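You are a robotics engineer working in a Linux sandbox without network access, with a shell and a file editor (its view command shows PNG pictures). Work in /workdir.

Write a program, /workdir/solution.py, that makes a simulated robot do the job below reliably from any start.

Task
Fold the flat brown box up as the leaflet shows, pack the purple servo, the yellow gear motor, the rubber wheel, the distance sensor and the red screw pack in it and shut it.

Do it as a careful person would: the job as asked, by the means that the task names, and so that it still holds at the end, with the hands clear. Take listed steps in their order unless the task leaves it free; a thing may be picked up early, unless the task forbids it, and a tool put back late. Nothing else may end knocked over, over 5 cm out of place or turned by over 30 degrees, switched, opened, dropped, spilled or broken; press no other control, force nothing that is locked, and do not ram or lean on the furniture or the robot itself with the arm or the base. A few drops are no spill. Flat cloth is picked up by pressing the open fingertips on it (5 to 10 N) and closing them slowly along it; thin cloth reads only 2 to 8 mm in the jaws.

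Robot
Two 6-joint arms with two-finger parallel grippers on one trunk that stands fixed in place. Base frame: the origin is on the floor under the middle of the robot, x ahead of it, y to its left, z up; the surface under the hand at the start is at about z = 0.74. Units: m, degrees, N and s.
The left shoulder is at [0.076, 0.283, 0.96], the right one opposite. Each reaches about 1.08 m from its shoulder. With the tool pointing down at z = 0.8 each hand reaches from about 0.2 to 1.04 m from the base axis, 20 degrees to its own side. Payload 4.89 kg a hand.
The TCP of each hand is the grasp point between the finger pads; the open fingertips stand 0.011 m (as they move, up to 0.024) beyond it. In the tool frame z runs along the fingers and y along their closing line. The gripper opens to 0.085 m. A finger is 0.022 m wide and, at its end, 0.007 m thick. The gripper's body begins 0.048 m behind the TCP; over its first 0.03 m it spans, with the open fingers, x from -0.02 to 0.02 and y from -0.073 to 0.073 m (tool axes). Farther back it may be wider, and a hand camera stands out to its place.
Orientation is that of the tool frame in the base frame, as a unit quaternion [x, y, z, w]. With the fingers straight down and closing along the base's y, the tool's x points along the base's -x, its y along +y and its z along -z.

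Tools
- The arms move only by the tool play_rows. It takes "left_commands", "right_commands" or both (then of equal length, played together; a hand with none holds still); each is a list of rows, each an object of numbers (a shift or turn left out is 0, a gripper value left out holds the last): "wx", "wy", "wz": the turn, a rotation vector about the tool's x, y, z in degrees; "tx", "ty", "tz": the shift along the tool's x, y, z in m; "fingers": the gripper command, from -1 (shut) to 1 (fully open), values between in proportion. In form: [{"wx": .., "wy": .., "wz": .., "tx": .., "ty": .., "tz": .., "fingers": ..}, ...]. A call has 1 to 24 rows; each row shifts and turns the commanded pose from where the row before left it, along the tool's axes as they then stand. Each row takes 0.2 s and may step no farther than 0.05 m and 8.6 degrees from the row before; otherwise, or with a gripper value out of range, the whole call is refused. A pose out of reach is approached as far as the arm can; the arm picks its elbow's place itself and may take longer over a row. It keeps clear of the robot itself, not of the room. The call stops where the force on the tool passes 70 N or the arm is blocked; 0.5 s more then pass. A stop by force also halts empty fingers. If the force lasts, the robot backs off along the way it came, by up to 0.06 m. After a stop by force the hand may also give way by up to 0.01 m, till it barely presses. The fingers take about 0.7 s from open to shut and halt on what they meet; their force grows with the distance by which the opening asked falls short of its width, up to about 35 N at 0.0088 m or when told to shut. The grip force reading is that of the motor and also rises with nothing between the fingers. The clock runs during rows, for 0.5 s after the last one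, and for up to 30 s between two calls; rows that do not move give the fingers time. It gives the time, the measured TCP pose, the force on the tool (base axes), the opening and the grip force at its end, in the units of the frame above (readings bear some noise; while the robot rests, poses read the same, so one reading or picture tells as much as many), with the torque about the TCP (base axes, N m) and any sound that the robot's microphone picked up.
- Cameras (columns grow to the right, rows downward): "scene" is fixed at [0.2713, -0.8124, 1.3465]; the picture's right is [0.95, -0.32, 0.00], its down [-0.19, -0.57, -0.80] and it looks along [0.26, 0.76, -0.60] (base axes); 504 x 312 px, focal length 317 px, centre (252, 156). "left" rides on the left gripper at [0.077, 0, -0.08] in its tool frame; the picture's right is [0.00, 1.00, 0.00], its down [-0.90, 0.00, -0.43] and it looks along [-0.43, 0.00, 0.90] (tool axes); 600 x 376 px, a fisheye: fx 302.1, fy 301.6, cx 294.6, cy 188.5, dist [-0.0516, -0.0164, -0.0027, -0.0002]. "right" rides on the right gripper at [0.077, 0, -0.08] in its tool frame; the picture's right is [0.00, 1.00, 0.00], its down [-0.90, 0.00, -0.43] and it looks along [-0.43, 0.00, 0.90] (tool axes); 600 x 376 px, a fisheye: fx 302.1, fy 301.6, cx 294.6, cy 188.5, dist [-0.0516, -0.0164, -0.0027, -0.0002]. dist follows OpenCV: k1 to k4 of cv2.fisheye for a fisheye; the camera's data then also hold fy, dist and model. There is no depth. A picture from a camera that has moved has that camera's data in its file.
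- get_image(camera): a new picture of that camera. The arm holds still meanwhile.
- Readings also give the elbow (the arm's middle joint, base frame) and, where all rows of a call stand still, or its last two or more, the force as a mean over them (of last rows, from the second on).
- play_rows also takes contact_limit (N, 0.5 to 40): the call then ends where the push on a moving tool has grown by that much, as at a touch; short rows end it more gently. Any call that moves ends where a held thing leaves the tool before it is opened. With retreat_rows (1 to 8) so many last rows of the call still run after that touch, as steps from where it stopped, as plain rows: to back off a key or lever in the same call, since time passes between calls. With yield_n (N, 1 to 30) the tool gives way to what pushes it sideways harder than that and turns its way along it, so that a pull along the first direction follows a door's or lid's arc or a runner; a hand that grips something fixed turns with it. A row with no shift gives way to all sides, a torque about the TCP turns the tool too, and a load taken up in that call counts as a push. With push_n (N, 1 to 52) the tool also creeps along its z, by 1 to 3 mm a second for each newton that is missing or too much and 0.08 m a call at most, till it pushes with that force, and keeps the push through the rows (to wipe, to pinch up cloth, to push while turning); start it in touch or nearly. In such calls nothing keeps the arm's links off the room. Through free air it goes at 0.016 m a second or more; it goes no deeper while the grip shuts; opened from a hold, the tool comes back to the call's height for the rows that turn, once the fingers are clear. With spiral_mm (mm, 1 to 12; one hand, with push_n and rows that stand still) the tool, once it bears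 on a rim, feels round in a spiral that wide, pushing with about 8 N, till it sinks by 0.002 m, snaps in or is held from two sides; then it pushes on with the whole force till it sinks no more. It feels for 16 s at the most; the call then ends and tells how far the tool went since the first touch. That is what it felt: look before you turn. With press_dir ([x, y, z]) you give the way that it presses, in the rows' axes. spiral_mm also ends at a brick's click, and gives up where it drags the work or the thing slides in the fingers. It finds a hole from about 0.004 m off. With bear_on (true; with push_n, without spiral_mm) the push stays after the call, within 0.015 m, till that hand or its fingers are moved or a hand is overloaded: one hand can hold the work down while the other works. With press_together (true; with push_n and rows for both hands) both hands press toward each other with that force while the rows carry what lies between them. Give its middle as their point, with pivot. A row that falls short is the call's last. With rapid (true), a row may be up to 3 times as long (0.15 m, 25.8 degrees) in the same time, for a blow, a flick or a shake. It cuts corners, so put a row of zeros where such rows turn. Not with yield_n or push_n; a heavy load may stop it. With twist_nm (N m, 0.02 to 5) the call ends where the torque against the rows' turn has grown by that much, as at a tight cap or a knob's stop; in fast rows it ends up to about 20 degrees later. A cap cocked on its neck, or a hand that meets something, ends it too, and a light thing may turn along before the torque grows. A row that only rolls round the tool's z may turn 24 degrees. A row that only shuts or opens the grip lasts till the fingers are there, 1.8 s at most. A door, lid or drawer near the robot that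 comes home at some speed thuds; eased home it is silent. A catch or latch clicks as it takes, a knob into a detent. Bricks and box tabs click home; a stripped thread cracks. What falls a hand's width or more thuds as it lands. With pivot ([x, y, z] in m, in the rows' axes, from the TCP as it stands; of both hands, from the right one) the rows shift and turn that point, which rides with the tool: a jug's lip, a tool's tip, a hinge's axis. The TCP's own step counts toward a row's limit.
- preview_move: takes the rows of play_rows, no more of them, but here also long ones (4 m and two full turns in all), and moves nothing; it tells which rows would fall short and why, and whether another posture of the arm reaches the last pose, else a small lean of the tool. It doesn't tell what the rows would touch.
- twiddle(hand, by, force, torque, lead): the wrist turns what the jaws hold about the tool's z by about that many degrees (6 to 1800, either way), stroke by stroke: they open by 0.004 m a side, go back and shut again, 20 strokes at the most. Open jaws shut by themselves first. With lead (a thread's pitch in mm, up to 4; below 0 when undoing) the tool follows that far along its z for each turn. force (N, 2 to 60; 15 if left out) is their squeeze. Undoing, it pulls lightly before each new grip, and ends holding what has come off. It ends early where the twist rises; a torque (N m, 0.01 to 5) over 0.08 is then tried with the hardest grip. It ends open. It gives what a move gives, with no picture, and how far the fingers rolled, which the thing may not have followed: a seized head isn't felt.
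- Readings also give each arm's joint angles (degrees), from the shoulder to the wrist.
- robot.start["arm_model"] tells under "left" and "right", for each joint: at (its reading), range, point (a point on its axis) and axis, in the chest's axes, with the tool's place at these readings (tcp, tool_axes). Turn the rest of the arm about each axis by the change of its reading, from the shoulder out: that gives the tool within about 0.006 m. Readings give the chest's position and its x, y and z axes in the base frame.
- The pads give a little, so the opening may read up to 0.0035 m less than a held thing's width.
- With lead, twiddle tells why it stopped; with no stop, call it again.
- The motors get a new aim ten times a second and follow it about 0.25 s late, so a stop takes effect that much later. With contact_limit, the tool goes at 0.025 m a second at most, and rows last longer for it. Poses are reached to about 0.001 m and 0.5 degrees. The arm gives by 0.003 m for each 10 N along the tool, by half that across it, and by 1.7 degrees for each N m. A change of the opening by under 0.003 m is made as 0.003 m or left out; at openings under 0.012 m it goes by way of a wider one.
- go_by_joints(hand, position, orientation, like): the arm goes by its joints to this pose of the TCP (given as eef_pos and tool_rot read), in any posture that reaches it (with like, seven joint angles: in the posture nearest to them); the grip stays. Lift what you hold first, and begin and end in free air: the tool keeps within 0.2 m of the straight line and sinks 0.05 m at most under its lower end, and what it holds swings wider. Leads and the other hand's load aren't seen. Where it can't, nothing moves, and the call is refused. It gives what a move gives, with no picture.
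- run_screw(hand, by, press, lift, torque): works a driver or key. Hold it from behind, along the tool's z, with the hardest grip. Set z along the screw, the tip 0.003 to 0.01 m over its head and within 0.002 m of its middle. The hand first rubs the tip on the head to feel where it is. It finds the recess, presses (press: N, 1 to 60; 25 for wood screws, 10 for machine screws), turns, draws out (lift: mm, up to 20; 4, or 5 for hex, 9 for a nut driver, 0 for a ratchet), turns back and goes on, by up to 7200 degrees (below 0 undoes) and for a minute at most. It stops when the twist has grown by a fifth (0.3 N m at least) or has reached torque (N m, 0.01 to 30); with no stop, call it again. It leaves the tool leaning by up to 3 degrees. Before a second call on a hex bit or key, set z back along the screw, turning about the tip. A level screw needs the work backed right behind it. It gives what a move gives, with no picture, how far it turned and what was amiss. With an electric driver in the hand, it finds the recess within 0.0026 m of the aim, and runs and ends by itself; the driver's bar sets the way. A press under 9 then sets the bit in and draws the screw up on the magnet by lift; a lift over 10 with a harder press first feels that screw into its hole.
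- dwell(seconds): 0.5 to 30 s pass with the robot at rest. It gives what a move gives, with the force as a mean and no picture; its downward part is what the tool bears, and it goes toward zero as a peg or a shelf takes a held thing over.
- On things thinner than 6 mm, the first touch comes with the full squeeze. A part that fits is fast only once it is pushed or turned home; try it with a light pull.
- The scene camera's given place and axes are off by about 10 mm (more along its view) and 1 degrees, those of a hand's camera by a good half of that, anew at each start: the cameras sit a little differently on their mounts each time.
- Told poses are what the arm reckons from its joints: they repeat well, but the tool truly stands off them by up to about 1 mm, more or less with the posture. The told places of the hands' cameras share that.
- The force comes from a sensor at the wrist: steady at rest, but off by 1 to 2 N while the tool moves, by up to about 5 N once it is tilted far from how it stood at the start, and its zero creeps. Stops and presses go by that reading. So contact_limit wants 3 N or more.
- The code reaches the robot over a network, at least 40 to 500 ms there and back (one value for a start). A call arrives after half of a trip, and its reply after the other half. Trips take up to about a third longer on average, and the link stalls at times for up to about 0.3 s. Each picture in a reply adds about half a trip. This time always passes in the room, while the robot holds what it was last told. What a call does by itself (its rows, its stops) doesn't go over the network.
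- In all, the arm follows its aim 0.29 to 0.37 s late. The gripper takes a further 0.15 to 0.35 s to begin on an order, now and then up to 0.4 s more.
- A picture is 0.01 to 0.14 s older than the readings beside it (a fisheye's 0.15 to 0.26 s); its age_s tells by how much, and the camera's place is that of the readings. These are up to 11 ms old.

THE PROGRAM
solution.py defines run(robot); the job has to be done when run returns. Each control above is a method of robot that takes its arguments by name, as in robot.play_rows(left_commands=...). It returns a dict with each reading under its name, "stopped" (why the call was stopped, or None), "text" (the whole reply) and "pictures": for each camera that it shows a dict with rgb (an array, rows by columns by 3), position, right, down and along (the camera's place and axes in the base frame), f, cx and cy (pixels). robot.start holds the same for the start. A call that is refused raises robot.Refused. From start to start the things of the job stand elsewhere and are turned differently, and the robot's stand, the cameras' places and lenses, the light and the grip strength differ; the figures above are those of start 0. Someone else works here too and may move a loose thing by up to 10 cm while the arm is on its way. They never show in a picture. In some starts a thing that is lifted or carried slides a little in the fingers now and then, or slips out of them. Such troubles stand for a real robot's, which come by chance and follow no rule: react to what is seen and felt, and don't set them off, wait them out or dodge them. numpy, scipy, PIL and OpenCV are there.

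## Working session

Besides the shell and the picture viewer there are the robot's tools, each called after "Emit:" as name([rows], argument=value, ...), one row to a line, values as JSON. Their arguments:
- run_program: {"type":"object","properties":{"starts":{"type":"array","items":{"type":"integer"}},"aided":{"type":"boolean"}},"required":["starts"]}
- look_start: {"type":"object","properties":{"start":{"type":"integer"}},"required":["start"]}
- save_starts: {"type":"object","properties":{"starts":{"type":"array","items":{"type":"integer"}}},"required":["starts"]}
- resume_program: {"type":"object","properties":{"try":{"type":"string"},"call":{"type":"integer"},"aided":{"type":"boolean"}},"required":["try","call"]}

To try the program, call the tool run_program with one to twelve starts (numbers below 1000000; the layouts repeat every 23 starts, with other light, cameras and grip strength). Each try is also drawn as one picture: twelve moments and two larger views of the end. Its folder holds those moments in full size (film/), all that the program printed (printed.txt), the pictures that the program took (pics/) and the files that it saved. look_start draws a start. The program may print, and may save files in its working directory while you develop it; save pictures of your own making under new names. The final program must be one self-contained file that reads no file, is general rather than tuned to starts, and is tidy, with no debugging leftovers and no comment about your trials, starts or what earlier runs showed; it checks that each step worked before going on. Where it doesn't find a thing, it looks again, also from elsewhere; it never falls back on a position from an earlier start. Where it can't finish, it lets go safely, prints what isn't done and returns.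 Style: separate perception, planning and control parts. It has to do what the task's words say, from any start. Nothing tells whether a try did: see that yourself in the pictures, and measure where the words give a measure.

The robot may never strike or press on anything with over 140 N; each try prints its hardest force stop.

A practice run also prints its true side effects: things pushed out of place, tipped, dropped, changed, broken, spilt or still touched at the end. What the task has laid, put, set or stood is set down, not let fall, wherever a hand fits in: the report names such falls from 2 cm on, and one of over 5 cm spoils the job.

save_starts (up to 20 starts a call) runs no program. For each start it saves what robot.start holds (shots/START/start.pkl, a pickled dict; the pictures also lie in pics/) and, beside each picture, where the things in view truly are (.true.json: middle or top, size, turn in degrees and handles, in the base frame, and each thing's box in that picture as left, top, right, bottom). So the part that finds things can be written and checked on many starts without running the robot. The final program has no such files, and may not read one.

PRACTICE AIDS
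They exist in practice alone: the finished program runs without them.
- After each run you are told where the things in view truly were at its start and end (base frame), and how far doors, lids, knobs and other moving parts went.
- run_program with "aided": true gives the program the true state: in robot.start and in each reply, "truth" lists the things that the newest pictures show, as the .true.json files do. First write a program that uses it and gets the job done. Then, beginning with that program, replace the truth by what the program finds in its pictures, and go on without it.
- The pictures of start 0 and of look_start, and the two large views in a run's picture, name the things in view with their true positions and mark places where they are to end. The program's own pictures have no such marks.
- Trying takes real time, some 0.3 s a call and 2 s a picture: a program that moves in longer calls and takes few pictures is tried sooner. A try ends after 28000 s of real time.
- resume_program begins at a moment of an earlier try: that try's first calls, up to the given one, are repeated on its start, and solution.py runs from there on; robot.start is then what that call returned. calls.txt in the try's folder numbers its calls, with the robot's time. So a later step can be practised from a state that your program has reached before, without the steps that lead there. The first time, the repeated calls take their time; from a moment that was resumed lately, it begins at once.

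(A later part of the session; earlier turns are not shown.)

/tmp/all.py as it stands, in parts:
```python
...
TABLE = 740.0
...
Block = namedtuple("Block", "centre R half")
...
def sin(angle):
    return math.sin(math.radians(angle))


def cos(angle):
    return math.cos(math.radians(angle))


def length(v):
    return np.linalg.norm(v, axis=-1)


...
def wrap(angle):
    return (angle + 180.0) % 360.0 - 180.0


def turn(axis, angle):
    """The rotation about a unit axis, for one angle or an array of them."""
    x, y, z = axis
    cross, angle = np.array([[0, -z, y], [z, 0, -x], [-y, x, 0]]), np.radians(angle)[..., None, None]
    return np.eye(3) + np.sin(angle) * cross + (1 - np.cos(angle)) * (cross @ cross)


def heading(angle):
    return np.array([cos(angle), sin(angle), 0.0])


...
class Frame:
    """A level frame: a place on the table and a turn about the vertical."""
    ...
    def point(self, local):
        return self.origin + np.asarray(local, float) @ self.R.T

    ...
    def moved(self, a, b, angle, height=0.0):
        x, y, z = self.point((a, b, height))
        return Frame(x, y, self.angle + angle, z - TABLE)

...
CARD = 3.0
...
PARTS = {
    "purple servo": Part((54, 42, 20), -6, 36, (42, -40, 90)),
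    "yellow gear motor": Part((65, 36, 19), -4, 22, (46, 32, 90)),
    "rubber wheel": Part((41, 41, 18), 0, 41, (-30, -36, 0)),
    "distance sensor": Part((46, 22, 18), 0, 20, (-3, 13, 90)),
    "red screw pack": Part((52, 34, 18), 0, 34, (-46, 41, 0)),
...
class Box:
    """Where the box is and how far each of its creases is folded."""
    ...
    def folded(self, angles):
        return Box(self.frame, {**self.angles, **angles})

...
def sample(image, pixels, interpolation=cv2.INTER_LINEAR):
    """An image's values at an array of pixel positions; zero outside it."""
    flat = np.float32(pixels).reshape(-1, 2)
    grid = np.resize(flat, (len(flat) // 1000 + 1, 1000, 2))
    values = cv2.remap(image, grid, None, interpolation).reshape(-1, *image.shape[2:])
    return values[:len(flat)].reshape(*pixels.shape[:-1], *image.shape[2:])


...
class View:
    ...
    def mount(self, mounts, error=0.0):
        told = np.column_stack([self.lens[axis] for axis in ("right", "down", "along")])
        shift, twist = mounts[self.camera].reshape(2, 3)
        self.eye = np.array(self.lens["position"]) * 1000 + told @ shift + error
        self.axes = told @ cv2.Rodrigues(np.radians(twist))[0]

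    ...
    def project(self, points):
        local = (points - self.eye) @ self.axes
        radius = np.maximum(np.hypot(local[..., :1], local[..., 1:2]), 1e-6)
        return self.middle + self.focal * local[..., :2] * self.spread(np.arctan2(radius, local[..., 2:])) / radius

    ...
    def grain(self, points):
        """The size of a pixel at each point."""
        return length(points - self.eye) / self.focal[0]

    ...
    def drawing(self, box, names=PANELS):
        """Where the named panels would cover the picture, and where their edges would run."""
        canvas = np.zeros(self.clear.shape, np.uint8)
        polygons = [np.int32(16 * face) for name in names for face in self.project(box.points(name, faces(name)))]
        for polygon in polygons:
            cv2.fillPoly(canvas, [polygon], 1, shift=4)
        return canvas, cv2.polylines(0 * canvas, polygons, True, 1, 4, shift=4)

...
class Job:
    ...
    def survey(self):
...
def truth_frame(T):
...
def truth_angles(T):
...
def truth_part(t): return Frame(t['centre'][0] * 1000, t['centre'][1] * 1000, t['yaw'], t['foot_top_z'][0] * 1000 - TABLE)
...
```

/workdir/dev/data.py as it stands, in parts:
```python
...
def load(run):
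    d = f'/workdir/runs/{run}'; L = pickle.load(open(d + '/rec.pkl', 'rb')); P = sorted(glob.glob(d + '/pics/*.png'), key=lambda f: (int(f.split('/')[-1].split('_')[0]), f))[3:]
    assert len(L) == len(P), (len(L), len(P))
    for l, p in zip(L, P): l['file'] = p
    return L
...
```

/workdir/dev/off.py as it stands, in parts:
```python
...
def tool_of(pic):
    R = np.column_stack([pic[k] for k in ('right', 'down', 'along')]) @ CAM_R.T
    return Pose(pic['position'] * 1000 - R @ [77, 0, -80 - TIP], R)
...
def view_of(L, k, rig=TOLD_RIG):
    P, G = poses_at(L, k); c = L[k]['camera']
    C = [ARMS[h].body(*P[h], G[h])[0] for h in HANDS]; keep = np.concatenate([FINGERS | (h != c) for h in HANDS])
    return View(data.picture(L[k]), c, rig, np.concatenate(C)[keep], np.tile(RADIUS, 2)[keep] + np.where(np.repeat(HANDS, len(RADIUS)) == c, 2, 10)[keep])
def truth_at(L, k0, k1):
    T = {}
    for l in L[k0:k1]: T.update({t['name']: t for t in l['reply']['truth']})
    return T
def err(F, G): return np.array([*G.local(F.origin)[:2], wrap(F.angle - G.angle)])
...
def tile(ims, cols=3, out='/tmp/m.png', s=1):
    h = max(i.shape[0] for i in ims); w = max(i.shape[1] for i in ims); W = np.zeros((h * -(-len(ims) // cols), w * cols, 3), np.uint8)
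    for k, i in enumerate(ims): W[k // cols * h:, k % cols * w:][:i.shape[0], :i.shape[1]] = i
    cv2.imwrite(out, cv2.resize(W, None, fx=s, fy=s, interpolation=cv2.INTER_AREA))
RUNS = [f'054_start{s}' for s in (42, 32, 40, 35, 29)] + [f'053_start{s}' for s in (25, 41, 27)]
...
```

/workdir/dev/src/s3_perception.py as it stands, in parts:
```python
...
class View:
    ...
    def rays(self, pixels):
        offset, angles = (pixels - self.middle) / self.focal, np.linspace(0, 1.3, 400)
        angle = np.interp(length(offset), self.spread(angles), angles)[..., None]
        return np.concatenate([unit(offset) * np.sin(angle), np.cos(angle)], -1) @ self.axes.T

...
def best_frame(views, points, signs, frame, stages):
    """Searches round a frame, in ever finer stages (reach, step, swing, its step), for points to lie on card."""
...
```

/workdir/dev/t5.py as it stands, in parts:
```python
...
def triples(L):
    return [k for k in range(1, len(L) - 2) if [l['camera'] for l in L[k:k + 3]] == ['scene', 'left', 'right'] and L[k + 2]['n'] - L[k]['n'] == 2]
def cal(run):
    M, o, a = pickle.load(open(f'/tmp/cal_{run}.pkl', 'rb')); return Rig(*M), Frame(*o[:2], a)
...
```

View /tmp/m.png

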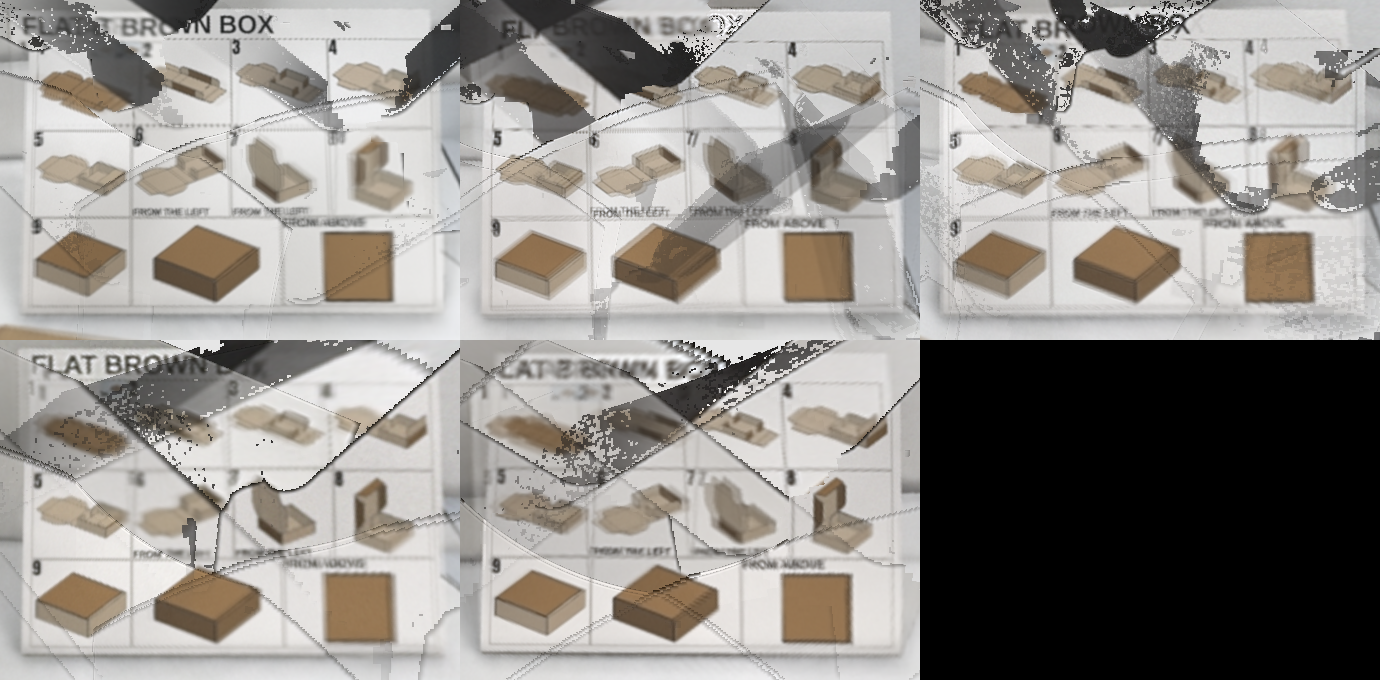

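```bash
cd /workdir/dev; cat > t10.py <<'E'
from t5 import *
def singles(run):
    L = data.load(run); rig = cal(run)[0]; K = triples(L); ks = [k for k in range(K[0], len(L)) if L[k]['camera'] != 'scene' and not any(0 <= k - j <= 2 for j in K) and k > K[-8] and not (L[k-1]['n'] == L[k]['n']-1 or L[min(k+1,len(L)-1)]['n'] == L[k]['n']+1)]
    for k in ks:
        v = view_of(L, k, rig); T = truth_at(L, k, k + 1); tip = tool_of(v.lens).p
        name = min((n for n in PARTS if n in T), key=lambda n: length(np.array(T[n]['centre'][:2]) * 1000 - tip[:2]))
        yield L[k]['n'], v, name, truth_part(T[name]), T
if __name__ == '__main__':
    ims = []
    for run in RUNS[:3]:
        for n, v, name, F, T in list(singles(run))[:10]:
            c = v.project(F.point(9 * Z)); im = np.uint8(np.clip(v.rgb * 215, 0, 255))[:, :, ::-1]
            ims.append(cv2.warpAffine(im, np.float32([[1.6, 0, 85 - 1.6 * c[0]], [0, 1.6, 85 - 1.6 * c[1]]]), (170, 170), flags=cv2.INTER_CUBIC))
    tile(ims, 10)
E
python3 t10.py
```

```text
(no output)
```

View /tmp/m.png

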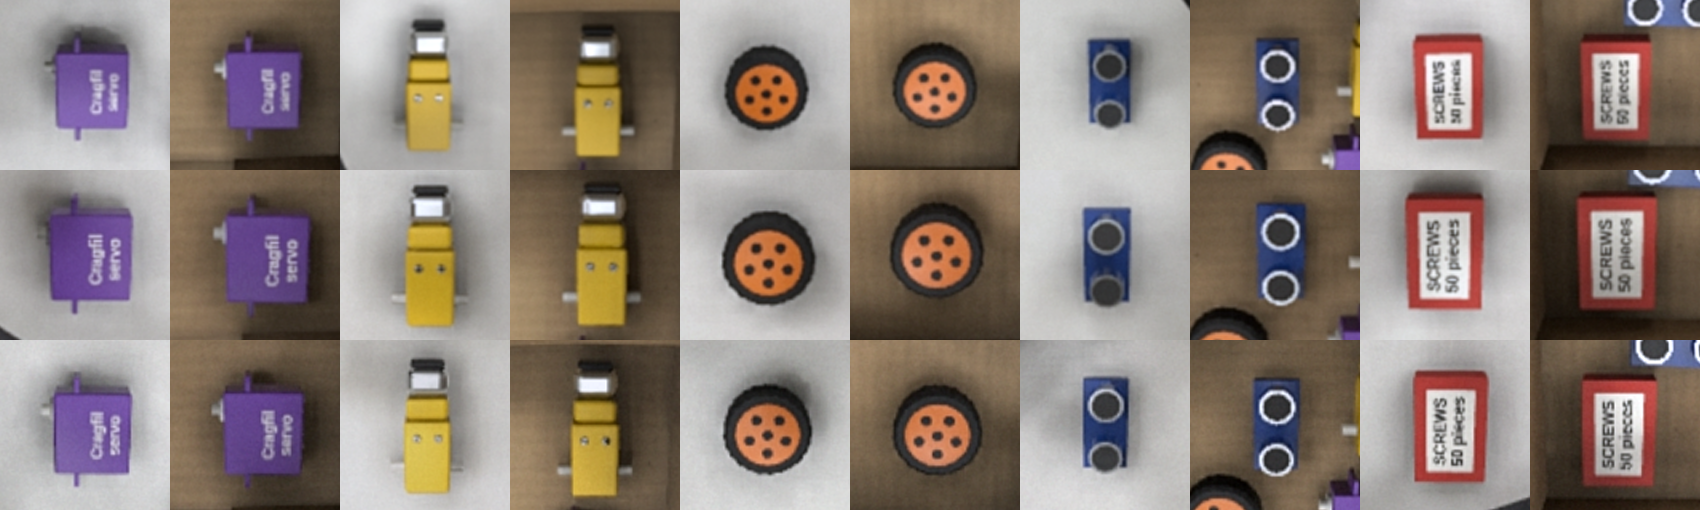

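```bash
cd /workdir/dev; cat > t11.py <<'E'
from t5 import *
from t10 import singles
PTS = {"purple servo": [(-14, 8, 20), (14, 8, 20), (0, 10, 20)], "yellow gear motor": [(-25, 0, 19), (-15, 0, 19)], "rubber wheel": [(13 * cos(a), 13 * sin(a), 18) for a in range(0, 360, 60)],
       "distance sensor": [(0, 5, 3), (0, -5, 3)], "red screw pack": [(23, 0, 18), (-23, 0, 18), (0, 14.5, 18), (0, -14.5, 18)]}
D = {n: [] for n in [*PTS, 'card']}
for run in RUNS:
    V, T = survey(run); rig = cal(run)[0]; S = [(v, T) for v in V]
    if run.startswith('054'): S += [(v, T) for n, v, name, F, T in singles(run)]
    for v, T in S:
        v.mount(rig.mounts); hsv = cv2.cvtColor(np.float32(v.rgb), cv2.COLOR_RGB2HSV)
        for n in PTS:
            if n not in T: continue
            P = truth_part(T[n]).point(PTS[n]); uv = v.project(P)
            if v.grain(P).max() < 1.7 and sample(np.uint8(v.clear), uv).all():
                h = sample(hsv, uv, cv2.INTER_NEAREST); D[n].append(h[np.argsort(h[:, 1])[len(h) // 2]])
        if v.grain(truth_frame(T).origin) < 1.2 if truth_frame(T) else 0:
            B = Box(truth_frame(T)).folded(truth_angles(T)); e = cv2.erode(v.drawing(B)[0] * (v.evidence > 0), np.ones((7, 7)))
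            D['card'] += list(hsv[e > 0][::200])
for n, d in D.items():
    d = np.array(d); d[:, 0] = (d[:, 0] + 40) % 360 - 40; print(n, len(d), *np.percentile(d, [3, 15, 50, 85, 97] if n != 'card' else [.2, 3, 50, 97, 99.8], axis=0).T)
E
python3 t11.py
```

```text
purple servo 70 [ 22.7  261.41 264.93 267.1  268.46] [0.06 0.4  0.49 0.55 0.6 ] [0.17 0.59 0.76 0.84 0.91]
yellow gear motor 73 [43.99 44.7  46.45 47.76 48.12] [0.57 0.61 0.72 0.83 0.87] [0.76 0.88 0.97 1.05 1.14]
rubber wheel 51 [19.93 21.19 22.45 24.41 30.42] [0.29 0.52 0.6  0.67 0.76] [0.26 0.7  0.87 1.06 1.14]
distance sensor 56 [152.7  222.4  224.12 226.34 228.12] [0.08 0.32 0.62 0.73 0.78] [0.36 0.43 0.53 0.72 0.83]
red screw pack 56 [ 1.91  2.17  3.06  4.03 11.55] [0.22 0.57 0.64 0.67 0.68] [0.44 0.67 0.73 0.82 0.88]
card 18472 [27.01 29.65 32.98 36.18 45.89] [0.29 0.31 0.35 0.51 0.7 ] [0.16 0.27 0.62 0.79 1.03]
```

```bash
cd /workdir/dev; cat >> src/s3_perception.py <<'E'


# ------------------------------------- perception: the leaflet and the parts

LEAFLET = Block(np.array([0, -29, 132.5]), turn(X, 63), np.array([210, 148.5, 2]))
# Places on the leaflet's face that lie in its brown drawings, and places between them.
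DRAWN = ([(u + by, v) for u, v in ((-149, -93), (-24, -93), (128, -97), (-150, -7), (-50, -2), (-145, 75), (-45, 85),
                                   (50, 87), (148, 87)) for by in (-18, 0, 18)]
         + [(u, v) for u in (-24, 128) for v in (-75, -115)] + [(u, v) for u in (45, 142) for v in (-15, 10)])
PLAIN = ([(u, v) for u in (-150, -50, 50, 150) for v in (42, -48, -140)] + [(u, v) for u in (-98, 0, 100) for v in (0, 110)]
         + [(u, v) for u in (-90, 50, 75, 185) for v in (-70, -120)] + [(u, v) for u in (-200, 200) for v in (-60, 0, 50)]
         + [(u, 120) for u in (-150, 50, 150)])


def slab(*ranges):
    return list(itertools.product(*ranges))


# Each part's hue, the spread of that, its least saturation, and the corners of what has this colour.
Look = namedtuple("Look", "hue spread saturation corners")
LOOKS = {
    "purple servo": Look(266, 18, 0.3, slab((-20, 20), (-21, 15), (0, 20)) + slab((-27, 27), (4, 6.5), (1, 19))),
    "yellow gear motor": Look(48, 7, 0.52, slab((-32.5, 16), (-11, 11), (0, 19))),
    "rubber wheel": Look(20, 7, 0.45, [(16 * cos(t), 16 * sin(t), 18) for t in range(0, 360, 15)]),
    "distance sensor": Look(225, 13, 0.4, slab((-23, 23), (-11, 11), (0, 2))),
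    "red screw pack": Look(0, 11, 0.45, slab((-26, 26), (-17, 17), (0, 18))),
}
MOTOR_CAP = [(x, y, 16) for x in (30, 31.5) for y in (-4, 0, 4)]
Sighting = namedtuple("Sighting", "doubt frame")


def search_leaflet(views, near):
    """The leaflet's board, if its drawings are seen."""
    points = LEAFLET.centre + np.array(DRAWN + PLAIN) @ LEAFLET.R[:, :2].T
    signs = np.concatenate([np.full(len(DRAWN), 0.5 / len(DRAWN)), np.full(len(PLAIN), -0.5 / len(PLAIN))])
    score, frame = best_frame(views, points, 100 * signs, near, [(500, 20, 180, 10), (20, 5, 10, 2)])
    search_leaflet.last = score, frame
    return Block(frame.point(LEAFLET.centre), frame.R @ LEAFLET.R, LEAFLET.half) if score > 60 else None


def blobs(view, look):
    """The pixels of each patch that has a part's colour."""
    hue, saturation, value = cv2.split(cv2.cvtColor(view.rgb, cv2.COLOR_RGB2HSV))
    mask = (np.abs(wrap(hue - look.hue)) < look.spread) & (saturation > look.saturation) & (value > 0.2) & view.clear
    mask = cv2.morphologyEx(np.uint8(mask), cv2.MORPH_OPEN, np.ones((2, 1)), anchor=(0, 0)) if 0 else np.uint8(mask)
    labels = cv2.connectedComponents(cv2.dilate(mask, np.ones((5, 5))))[1] * mask
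    return [np.argwhere(labels == k)[:, ::-1] for k in np.flatnonzero(np.bincount(labels.ravel()) > 20) if k]


def sightings(name, view, box):
    """Fits the part's outline to each patch of its colour near the box."""
    corners = np.array(LOOKS[name].corners, float)
    directions = np.array([heading(angle)[:2] for angle in range(0, 360, 15)]).T
    for pixels in blobs(view, LOOKS[name]):
        ray = view.rays(pixels.mean(0))
        place = view.eye + ray * (TABLE + corners[:, 2].mean() - view.eye[2]) / min(ray[2], -0.01)
        grain, local = view.grain(place), box.frame.local(place)
        if length(local) > 600 or not 100 < len(pixels) * grain**2 < 4000:
            continue
        height = CARD if np.abs(local[:2]).max() < 75 else 0.0

        def misses(x):
            miss = (view.project(Frame(*x, height).point(corners)) @ directions).max(0) - (pixels @ directions).max(0)
            return (miss - np.clip(miss.mean(), -1, 1)) * grain

        def fit(angle):
            found = least_squares(misses, [*(place - turn(Z, angle) @ corners.mean(0))[:2], angle], loss="soft_l1")
            return Sighting(grain / 2 + np.sqrt(np.mean(found.fun**2)), Frame(*found.x, height))

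        first = min(map(fit, range(0, 360, 45)), key=lambda sighting: sighting.doubt)
        if name == "yellow gear motor":
            first = min(first, fit(first.frame.angle + 180),
                        key=lambda sighting: sample(view.rgb, view.project(sighting.frame.point(MOTOR_CAP))).sum())
        yield first
E
cat > t12.py <<'E'
from t5 import *
from t10 import singles
def perr(n, F, G):
    e = err(F, G); e[2] = 0 if 'wheel' in n else (e[2] + 90) % 180 - 90 if n[0] in 'dr' else e[2]; return e
if __name__ == '__main__':
  for run in RUNS:
    V, T = survey(run); rig, F0 = cal(run); t0 = time.time()
    for v in V: v.mount(rig.mounts)
    search_leaflet(V[:5], F0.moved(200, 0, 0)); s, F = search_leaflet.last
    print(run, f'leaflet {s:.0f}', err(F, truth_part(T['box leaflet'])) if 'box leaflet' in T else (F.origin, F.angle), f'{time.time() - t0:.1f}s')
    for n in PARTS:
        S = sorted([s for v in V for s in sightings(n, v, Box(F0))], key=lambda s: s.doubt); G = truth_part(T[n])
        print('  ', n[:6], ' '.join(f"{s.doubt:.1f}:{length(perr(n, s.frame, G)[:2]):.0f}/{perr(n, s.frame, G)[2]:.0f}" for s in S[:6]), '| false', *[f'{s.doubt:.1f}' for s in S if length(err(s.frame, G)[:2]) > 25][:3])
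    print(f'{time.time() - t0:.1f}s')
E
export OMP_NUM_THREADS=1 OPENBLAS_NUM_THREADS=1; python3 t12.py
```

```text
054_start42 leaflet 206 [-9.95 -2.15 -2.56] 1.9s
   purple 2.5:3/9 2.6:2/85 2.7:2/-1 3.2:3/-5 3.4:5/-84 3.5:2/5 | false
   yellow 2.2:19/151 2.9:2/3 3.0:18/154 4.0:4/-42 4.0:5/-41 4.2:4/-17 | false
   rubber 1.0:2/0 1.3:2/0 1.3:1/0 1.3:2/0 1.4:1/0 1.5:1/0 | false
   distan 2.8:5/-28 3.1:4/-40 3.5:2/-1 3.8:1/-8 4.1:2/-9 4.2:2/-24 | false
   red sc 2.1:1/0 2.5:1/-0 2.8:1/3 2.9:4/1 3.0:2/-2 3.7:3/3 | false
5.2s
054_start32 leaflet 208 [-5.92  2.77  0.57] 2.0s
   purple 2.2:7/175 2.7:6/-180 3.0:1/1 3.5:2/-4 3.7:8/175 3.7:8/175 | false
   yellow 2.9:1/8 3.0:5/1 3.1:1/11 3.2:2/-1 3.2:2/14 3.5:4/-7 | false
   rubber 0.9:2/0 1.1:1/0 1.1:1/0 1.4:1/0 1.4:2/0 1.4:2/0 | false 18.6 54.4
   distan 1.7:5/2 1.8:4/2 2.4:2/1 3.1:4/16 4.0:2/27 4.7:2/18 | false
   red sc 1.2:1/2 1.3:3/0 1.3:4/1 1.8:1/1 2.0:2/-0 2.2:4/1 | false
5.3s
054_start40 leaflet 212 [-2.88 -0.93 -1.51] 2.0s
   purple 2.4:5/-69 2.4:3/108 2.7:5/102 3.0:2/117 3.1:1/6 3.1:1/9 | false
   yellow 2.3:5/-8 2.6:15/168 3.0:11/169 3.2:16/171 3.4:15/163 3.6:15/168 | false
   rubber 1.1:1/0 1.2:1/0 1.3:1/0 1.4:3/0 1.5:2/0 1.6:2/0 | false
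   distan 2.0:3/2 2.7:2/-0 3.1:3/17 3.5:4/18 3.6:1/1 4.1:1/8 | false
   red sc 1.7:0/1 1.7:4/2 1.9:2/1 1.9:2/0 1.9:1/1 2.1:0/-0 | false
5.4s
054_start35 leaflet 226 [-4.31 -0.13 -0.8 ] 2.0s
   purple 2.6:1/1 2.8:2/123 2.8:2/123 2.9:2/-6 3.6:5/-9 3.7:4/130 | false
   yellow 3.2:15/177 3.3:12/177 3.6:16/177 3.8:14/177 3.9:3/-1 4.0:5/34 | false
   rubber 1.1:2/0 1.1:1/0 1.1:2/0 1.2:1/0 1.3:2/0 1.3:1/0 | false 10.6
   distan 2.3:5/1 3.2:4/-4 3.5:5/37 3.9:1/0 4.1:2/2 4.3:5/-6 | false
   red sc 2.1:2/-0 3.4:4/3 3.8:4/3 4.0:2/1 4.7:2/6 5.0:1/8 | false
5.4s
054_start29 leaflet 214 [-3.87 -2.64 -2.24] 1.7s
   purple 2.0:4/-9 2.0:1/-1 2.2:5/-9 2.5:10/172 2.7:3/3 3.2:2/0 | false
   yellow 2.6:5/4 2.6:2/0 2.7:5/4 3.5:2/-5 3.5:15/125 3.8:2/-25 | false
   rubber 1.0:3/0 1.0:1/0 1.1:3/0 1.2:1/0 1.2:2/0 1.4:1/0 | false 21.0 25.6 92.3
   distan 1.8:4/2 1.8:5/4 1.8:4/-0 1.9:5/-3 2.8:2/-2 3.0:2/-3 | false
   red sc 1.1:3/-0 1.2:2/-0 1.9:1/1 2.2:2/3 2.4:0/2 2.5:1/-0 | false
5.1s
053_start25 leaflet 101 (array([992.12, -88.75, 740.  ]), -53.1931293859297) 1.9s
   purple 2.8:1/1 2.9:1/2 3.1:3/-3 3.2:4/-10 3.3:3/3 3.5:2/1 | false
   yellow 4.0:15/-159 4.3:4/9 4.3:4/-5 4.4:14/-172 4.5:2/3 4.9:17/-163 | false 13.3
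   rubber 1.1:0/0 1.2:2/0 1.2:2/0 1.5:1/0 1.5:0/0 1.5:3/0 | false
   distan 3.3:3/2 3.6:4/5 4.6:3/20 5.0:4/7 5.7:3/16 6.3:2/-58 | false
   red sc 1.7:2/-2 1.8:4/0 2.3:2/0 2.4:3/0 4.7:2/2 5.6:4/5 | false
4.4s
053_start41 leaflet 113 (array([955.31,  31.73, 740.  ]), -33.26586996567376) 2.3s
   purple 2.3:2/-2 2.5:1/-8 2.5:1/-3 2.9:0/-6 3.2:2/1 3.5:1/6 | false
   yellow 2.6:2/-0 2.9:1/4 3.0:1/2 3.1:2/6 3.2:2/13 3.8:1/-1 | false
   rubber 1.1:0/0 1.2:1/0 1.2:2/0 1.2:1/0 1.5:1/0 1.5:1/0 | false 22.8
   distan 1.9:1/-1 2.3:1/-1 3.5:1/6 3.8:3/-0 3.9:5/1 4.1:1/10 | false
   red sc 1.7:1/-1 1.9:1/-0 2.0:2/-0 2.0:1/2 2.0:2/1 2.2:2/1 | false
4.6s
053_start27 leaflet 114 (array([1106.92, -279.42,  740.  ]), -96.36987838633917) 1.9s
   purple 2.2:2/-0 2.5:4/-3 2.6:5/-2 2.9:1/0 3.0:3/0 3.2:3/1 | false
   yellow 3.6:12/169 3.8:11/-171 3.9:4/3 5.6:10/10 | false
   rubber 1.0:4/0 1.1:2/0 1.3:3/0 1.3:4/0 1.4:3/0 1.4:2/0 | false
   distan 3.4:4/4 3.8:1/-6 4.3:6/31 | false
   red sc 2.1:2/-2 2.3:4/0 3.3:9/-19 4.8:6/-8 4.9:4/-5 5.0:4/-2 | false
3.7s
```

```bash
cd /workdir/dev; cat > t13.py <<'E'
from t5 import *
from t10 import singles
from t12 import perr
def crop(v, n, G, S=110):
    c = v.project(G.point(9 * Z)); z = v.grain(G.origin) * 1.7; im = np.uint8(np.clip(v.rgb * 215, 0, 255))[:, :, ::-1]
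    A = np.float32([[z, 0, 70 - z * c[0]], [0, z, 70 - z * c[1]]]); im = cv2.warpAffine(im, A, (140, 140), flags=cv2.INTER_NEAREST)
    for p in blobs(v, LOOKS[n]): cv2.polylines(im, [np.int32(cv2.convexHull(np.float32(p @ A[:, :2].T + A[:, 2])))], True, (0, 255, 0), 1)
    cv2.polylines(im, [np.int32(cv2.convexHull(np.float32(v.project(G.point(LOOKS[n].corners)) @ A[:, :2].T + A[:, 2])))], True, (255, 255, 0), 1)
    return im
rows = {n: [] for n in PARTS}
for run in RUNS[:4]:
    V, T = survey(run); rig, F0 = cal(run)
    for v in V: v.mount(rig.mounts)
    for n in PARTS:
        G = truth_part(T[n]); W = sorted([v for v in V if sample(np.uint8(v.clear), v.project(G.origin[None]))[0] and sample(v.rgb, v.project(G.point([9 * Z])))[0].max() > .25], key=lambda v: v.grain(G.origin))
        rows[n] += [crop(v, n, G) for v in (W[0], W[2])]
    for k, v, n, G, T in list(singles(run))[:10:2]: rows[n].append(crop(v, n, G))
tile([i for n in PARTS if 'wheel' not in n for i in rows[n][:12]], 12)
E
python3 t13.py
```

```text
(no output)
```

View /tmp/m.png

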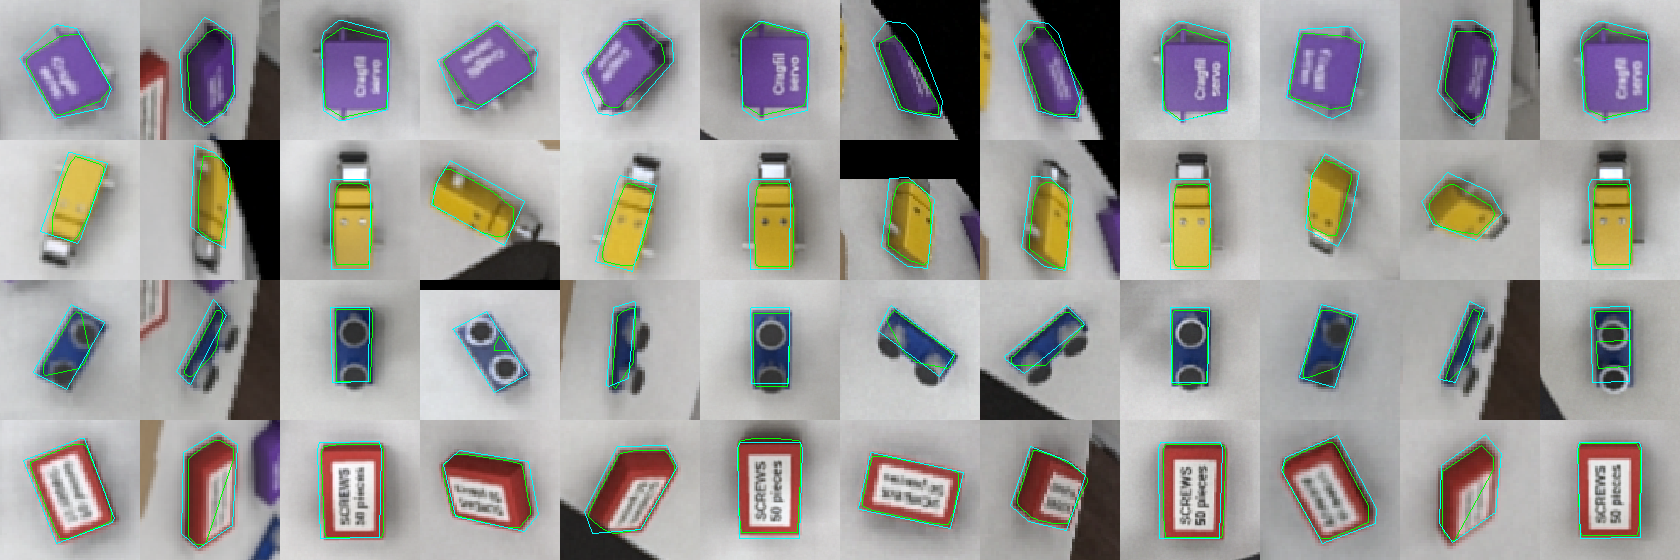

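```bash
cd /workdir/dev; python3 - <<'E'
s=open('/workdir/dev/src/s3_perception.py').read()
a=s.index('def slab(*ranges)'); b=s.index('def search_leaflet'); c=s.index('def blobs(view')
s=s[:a]+'''def slab(*ranges):
    return np.array(list(itertools.product(*ranges)), float)


def drum(x, radius, *heights):
    return np.array([x * X + radius * heading(angle) + z * Z for angle in range(0, 360, 20) for z in heights])


# Each part's hue, the spread of that, the saturation at its rim, and its convex pieces from the lowest up.
OTHER, TINTED, DARK = range(3)
Look = namedtuple("Look", "hue spread saturation pieces")
LOOKS = {
    "purple servo": Look(266, 22, 0.22, [(TINTED, slab((-20, 20), (-21, 15), (0, 20))),
                                         (TINTED, slab((-27, 27), (4, 6.5), (0, 20)))]),
    "yellow gear motor": Look(49, 9, 0.4, [(DARK, slab((27, 32.5), (-9, 9), (2, 17))),
                                           (OTHER, slab((14, 27), (-10, 10), (2, 17))),
                                           (TINTED, slab((4, 14), (-9.5, 9.5), (1, 18))),
                                           (TINTED, slab((-32.5, 4), (-11, 11), (0, 19)))]),
    "rubber wheel": Look(19, 9, 0.35, [(DARK, drum(0, 20.5, 0, 18)), (TINTED, drum(0, 16, 18))]),
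    "distance sensor": Look(226, 16, 0.24, [(TINTED, slab((-23, 23), (-11, 11), (0, 2))),
                                            *((OTHER, drum(x, 8, 2, 18)) for x in (-13, 13)),
                                            *((DARK, drum(x, 6, 18)) for x in (-13, 13))]),
    "red screw pack": Look(0, 13, 0.3, [(TINTED, slab((-26, 26), (-17, 17), (0, 18))),
                                        (OTHER, slab((-20, 20), (-11, 11), (18,)))]),
}


'''+s[b:c]+'''def colour_maps(view, look):
    """For each kind of piece, how much each pixel speaks for it (1) or against it (-1)."""
    hue, saturation, value = cv2.split(cv2.cvtColor(view.rgb, cv2.COLOR_RGB2HSV))
    tinted = np.minimum.reduce([3 * (1 - np.abs(wrap(hue - look.hue)) / look.spread),
                                3 * (saturation / look.saturation - 1), (value - 0.1) / 0.04])
    dark = np.minimum((0.4 - value) / 0.1, (0.09 - saturation * value) / 0.03)
    return np.clip(cv2.merge([0 * value, tinted, dark]), -1, 1) * view.clear[..., None]


class Patch:
    """A part's colour in one picture, round the place on the table that it points to."""

    def __init__(self, view, maps, place):
        self.view, self.place, self.grain = view, place, view.grain(place)
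        self.corner = view.project(place) - 60 * self.grain**-1
        self.maps = cv2.warpAffine(maps, np.column_stack([np.eye(2), -self.corner]) * 1.5 * self.grain, (180, 180))
        self.tinted = np.maximum(self.maps[..., TINTED], 0).sum()

    def likeness(self, look, frame):
        """How much of the part's drawing is borne out, and how much there is of it."""
        canvas = np.zeros((180, 180), np.uint8)
        for kind, corners in look.pieces:
            pixels = (self.view.project(frame.point(corners)) - self.corner) * 1.5 * self.grain
            cv2.fillConvexPoly(canvas, cv2.convexHull(np.int32(16 * pixels)), kind, shift=4)
        return np.array([sum(self.maps[..., kind][canvas == kind].sum() for kind in (TINTED, DARK)),
                         max(np.count_nonzero(canvas), self.tinted, 1)]) / self.grain


def patches(view, look, box):
    maps = colour_maps(view, look)
    mask = np.uint8(maps[..., TINTED] > 0.7)
    labels = cv2.connectedComponents(cv2.dilate(mask, np.ones((7, 7))))[1] * mask
    for label in np.flatnonzero(np.bincount(labels.ravel()) > 12)[1:]:
        pixels = np.argwhere(labels == label)[:, ::-1]
        ray = view.rays(pixels.mean(0))
        place = view.eye + ray * (TABLE + 10 - view.eye[2]) / min(ray[2], -0.01)
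        if length(place - box.frame.origin) < 600 and 60 < len(pixels) * view.grain(place)**2 < 4000:
            yield Patch(view, maps, place)


def climb(score, frame, steps):
    """Shifts and turns a frame, by ever smaller steps, as long as its score grows."""
    best = score(frame)
    for step in steps:
        while True:
            near = [frame.moved(*(sign * step * axis * (1, 1, 3))) for axis in (X, Y, Z) for sign in (1, -1)]
            scores = [score(candidate) for candidate in near]
            if max(scores) <= best:
                break
            best, frame = max(scores), near[np.argmax(scores)]
    return best, frame


def search_part(name, views, box):
    """The part's frame, from the places where its colour is seen; None if it looks right at none of them."""
    look = LOOKS[name]
    found = sorted((patch for view in views for patch in patches(view, look, box)), key=lambda patch: patch.grain)
    best = (0.25, None)
    search_part.log = []
    while found:
        place = found[0].place
        group = [patch for patch in found if length(patch.place - place) < 35][:3]
        found = [patch for patch in found if length(patch.place - place) >= 35]
        height = CARD if np.abs(box.frame.local(place)[:2]).max() < 75 else 0.0

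        def score(frame):
            return sum(patch.likeness(look, frame) for patch in group)[0]

        starts = [climb(score, Frame(*place[:2], angle, height), [4]) for angle in range(0, 360, 45)]
        starts.sort(key=lambda start: -start[0])
        _, frame = max((climb(score, start, [2, 1, 0.5]) for _, start in starts[:3]), key=lambda end: end[0])
        borne, drawn = sum(patch.likeness(look, frame) for patch in group)
        search_part.log.append((borne / drawn, len(group), frame))
        best = max(best, (borne / drawn, frame), key=lambda candidate: candidate[0])
    return best[1]
'''
open('/workdir/dev/src/s3_perception.py','w').write(s)
E
cat > t12.py <<'E'
from t5 import *
from t10 import singles
def perr(n, F, G):
    e = err(F, G); e[2] = 0 if 'wheel' in n else (e[2] + 90) % 180 - 90 if n[0] in 'dr' else e[2]; return e
def rep(n, V, B, G):
    F = search_part(n, V, B); lg = sorted(search_part.log, key=lambda l: -l[0])
    return f"{n.split()[-1][:3]} " + (','.join(f'{x:.1f}' for x in perr(n, F, G)) if F else 'NONE') + ' q' + '/'.join(f'{l[0]:.2f}' for l in lg[:2])
if __name__ == '__main__':
  for run in [RUNS[int(i)] for i in sys.argv[1]]:
    V, T = survey(run); rig, F0 = cal(run); t0 = time.time()
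    for v in V: v.mount(rig.mounts)
    print(run[-2:], ' | '.join(rep(n, V, Box(F0), truth_part(T[n])) for n in PARTS), f'{time.time() - t0:.1f}s')
    if run.startswith('054'):
        R = [rep(n, [v], Box(truth_frame(T) or F0), G) for k, v, n, G, T in singles(run)]
        print('   on', ' | '.join(R[::2])); print('   in', ' | '.join(R[1::2]))
E
export OMP_NUM_THREADS=1 OPENBLAS_NUM_THREADS=1; python3 t12.py 0125 > /tmp/a.txt & python3 t12.py 3467 > /tmp/b.txt; wait; cat /tmp/a.txt /tmp/b.txt
```

```text
42 ser 1.6,0.7,-1.0 q0.68 | mot 0.5,1.8,2.0 q0.58 | whe -2.1,0.5,0.0 q0.54/0.29 | sen -0.8,-2.5,0.5 q0.55 | pac -1.5,-1.8,0.0 q0.56 1.3s
   on ser 0.0,-0.3,0.5 q0.67 | mot -0.3,-1.3,-1.0 q0.76 | whe -1.3,-0.5,0.0 q0.86 | sen -0.5,-2.3,-1.0 q0.79 | pac -0.8,-1.8,0.0 q0.83
   in ser -3.1,-1.3,-0.5 q0.64 | mot -2.8,-1.5,-0.5 q0.91 | whe 0.1,0.2,0.0 q0.85 | sen -1.2,-1.2,-0.5 q0.56 | pac -0.7,-0.5,-0.5 q0.88
32 ser -0.1,0.1,0.0 q0.41 | mot -0.1,-2.0,-1.0 q0.65 | whe -0.7,-0.2,0.0 q0.60/0.43 | sen -2.0,-1.2,0.0 q0.26 | pac 2.4,1.3,1.0 q0.71 1.4s
   on ser 0.6,0.2,0.0 q0.71 | mot 0.1,-2.6,-1.0 q0.83 | whe -1.1,-1.8,0.0 q0.88/0.26 | sen -2.6,-0.5,0.0 q0.87 | pac 2.5,0.2,-0.5 q0.84
   in ser 1.1,-8.5,-179.0 q0.63 | mot 0.8,-3.1,0.0 q0.88 | whe 2.7,-0.9,0.0 q0.89 | sen -0.3,-2.5,0.0 q0.76 | pac 2.5,-1.1,0.0 q0.92
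40 ser NONE q-0.04 | mot 3.1,-2.7,-2.0 q0.59 | whe 0.1,-0.1,0.0 q0.60/0.33 | sen -0.3,2.9,1.5 q0.64 | pac -0.4,-0.2,0.0 q0.70/-0.68 1.3s
   on ser -1.9,-0.3,0.0 q0.63 | mot -1.0,-1.4,-0.5 q0.78 | whe -1.6,-1.3,0.0 q0.86 | sen 1.5,-0.0,0.0 q0.82 | pac -0.4,-2.3,0.0 q0.85
   in ser -1.5,-0.9,0.0 q0.64 | mot -19.9,0.2,-179.5 q0.84 | whe -2.0,-0.9,0.0 q0.86 | sen 2.2,0.5,0.0 q0.74 | pac -2.0,-1.4,0.0 q0.90
25 ser 0.4,-1.3,1.0 q0.66 | mot -1.5,1.4,0.5 q0.53 | whe -1.8,-0.7,0.0 q0.65/0.58 | sen 2.8,-0.0,0.5 q0.40 | pac -2.3,-1.5,0.0 q0.66/-0.62 1.1s
35 ser 0.8,0.4,0.0 q0.73 | mot 1.9,-2.2,-2.0 q0.57 | whe 0.6,-0.5,0.0 q0.58/0.47 | sen 1.5,0.6,1.0 q0.53 | pac NONE q0.12 1.3s
   on ser -2.0,-1.2,0.0 q0.69 | mot -0.3,-1.5,1.0 q0.77 | whe 1.5,-0.9,0.0 q0.86 | sen -1.5,-1.7,-0.5 q0.64 | pac 0.2,0.2,-0.5 q0.85
   in ser -0.9,0.3,-2.0 q0.65 | mot -0.3,-0.8,-0.5 q0.88 | whe 1.2,-1.2,0.0 q0.87 | sen -5.4,1.0,-2.0 q0.54 | pac 0.2,-1.9,-0.5 q0.87
29 ser 0.3,-1.1,-0.5 q0.69 | mot 0.9,1.5,1.0 q0.52 | whe -0.9,1.3,0.0 q0.65/0.36 | sen 1.7,2.8,0.0 q0.67 | pac -0.2,1.6,0.5 q0.71 1.8s
   on ser -3.0,-2.5,-0.5 q0.58 | mot -3.0,0.2,-0.5 q0.77 | whe 0.0,0.2,0.0 q0.90/0.24 | sen -2.7,-0.3,0.0 q0.66 | pac 0.3,-0.1,0.5 q0.88
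   in ser -3.2,-2.0,-2.0 q0.59 | mot -1.7,0.8,-0.5 q0.83 | whe 1.6,-1.9,0.0 q0.83 | sen -2.3,0.6,-0.5 q0.66 | pac 1.8,-0.9,0.5 q0.90
41 ser -0.7,0.3,-1.5 q0.57 | mot -0.7,0.5,0.0 q0.65 | whe -180.4,-194.6,0.0 q0.66/0.60 | sen -0.5,2.2,-0.5 q0.40 | pac -0.1,-1.2,0.0 q0.69 1.6s
27 ser -2.1,0.1,-1.0 q0.62 | mot 3.2,3.2,3.0 q0.49 | whe -3.1,0.6,0.0 q0.58/0.25 | sen 0.9,3.4,-2.0 q0.34 | pac -3.1,1.5,0.0 q0.58 1.3s
```

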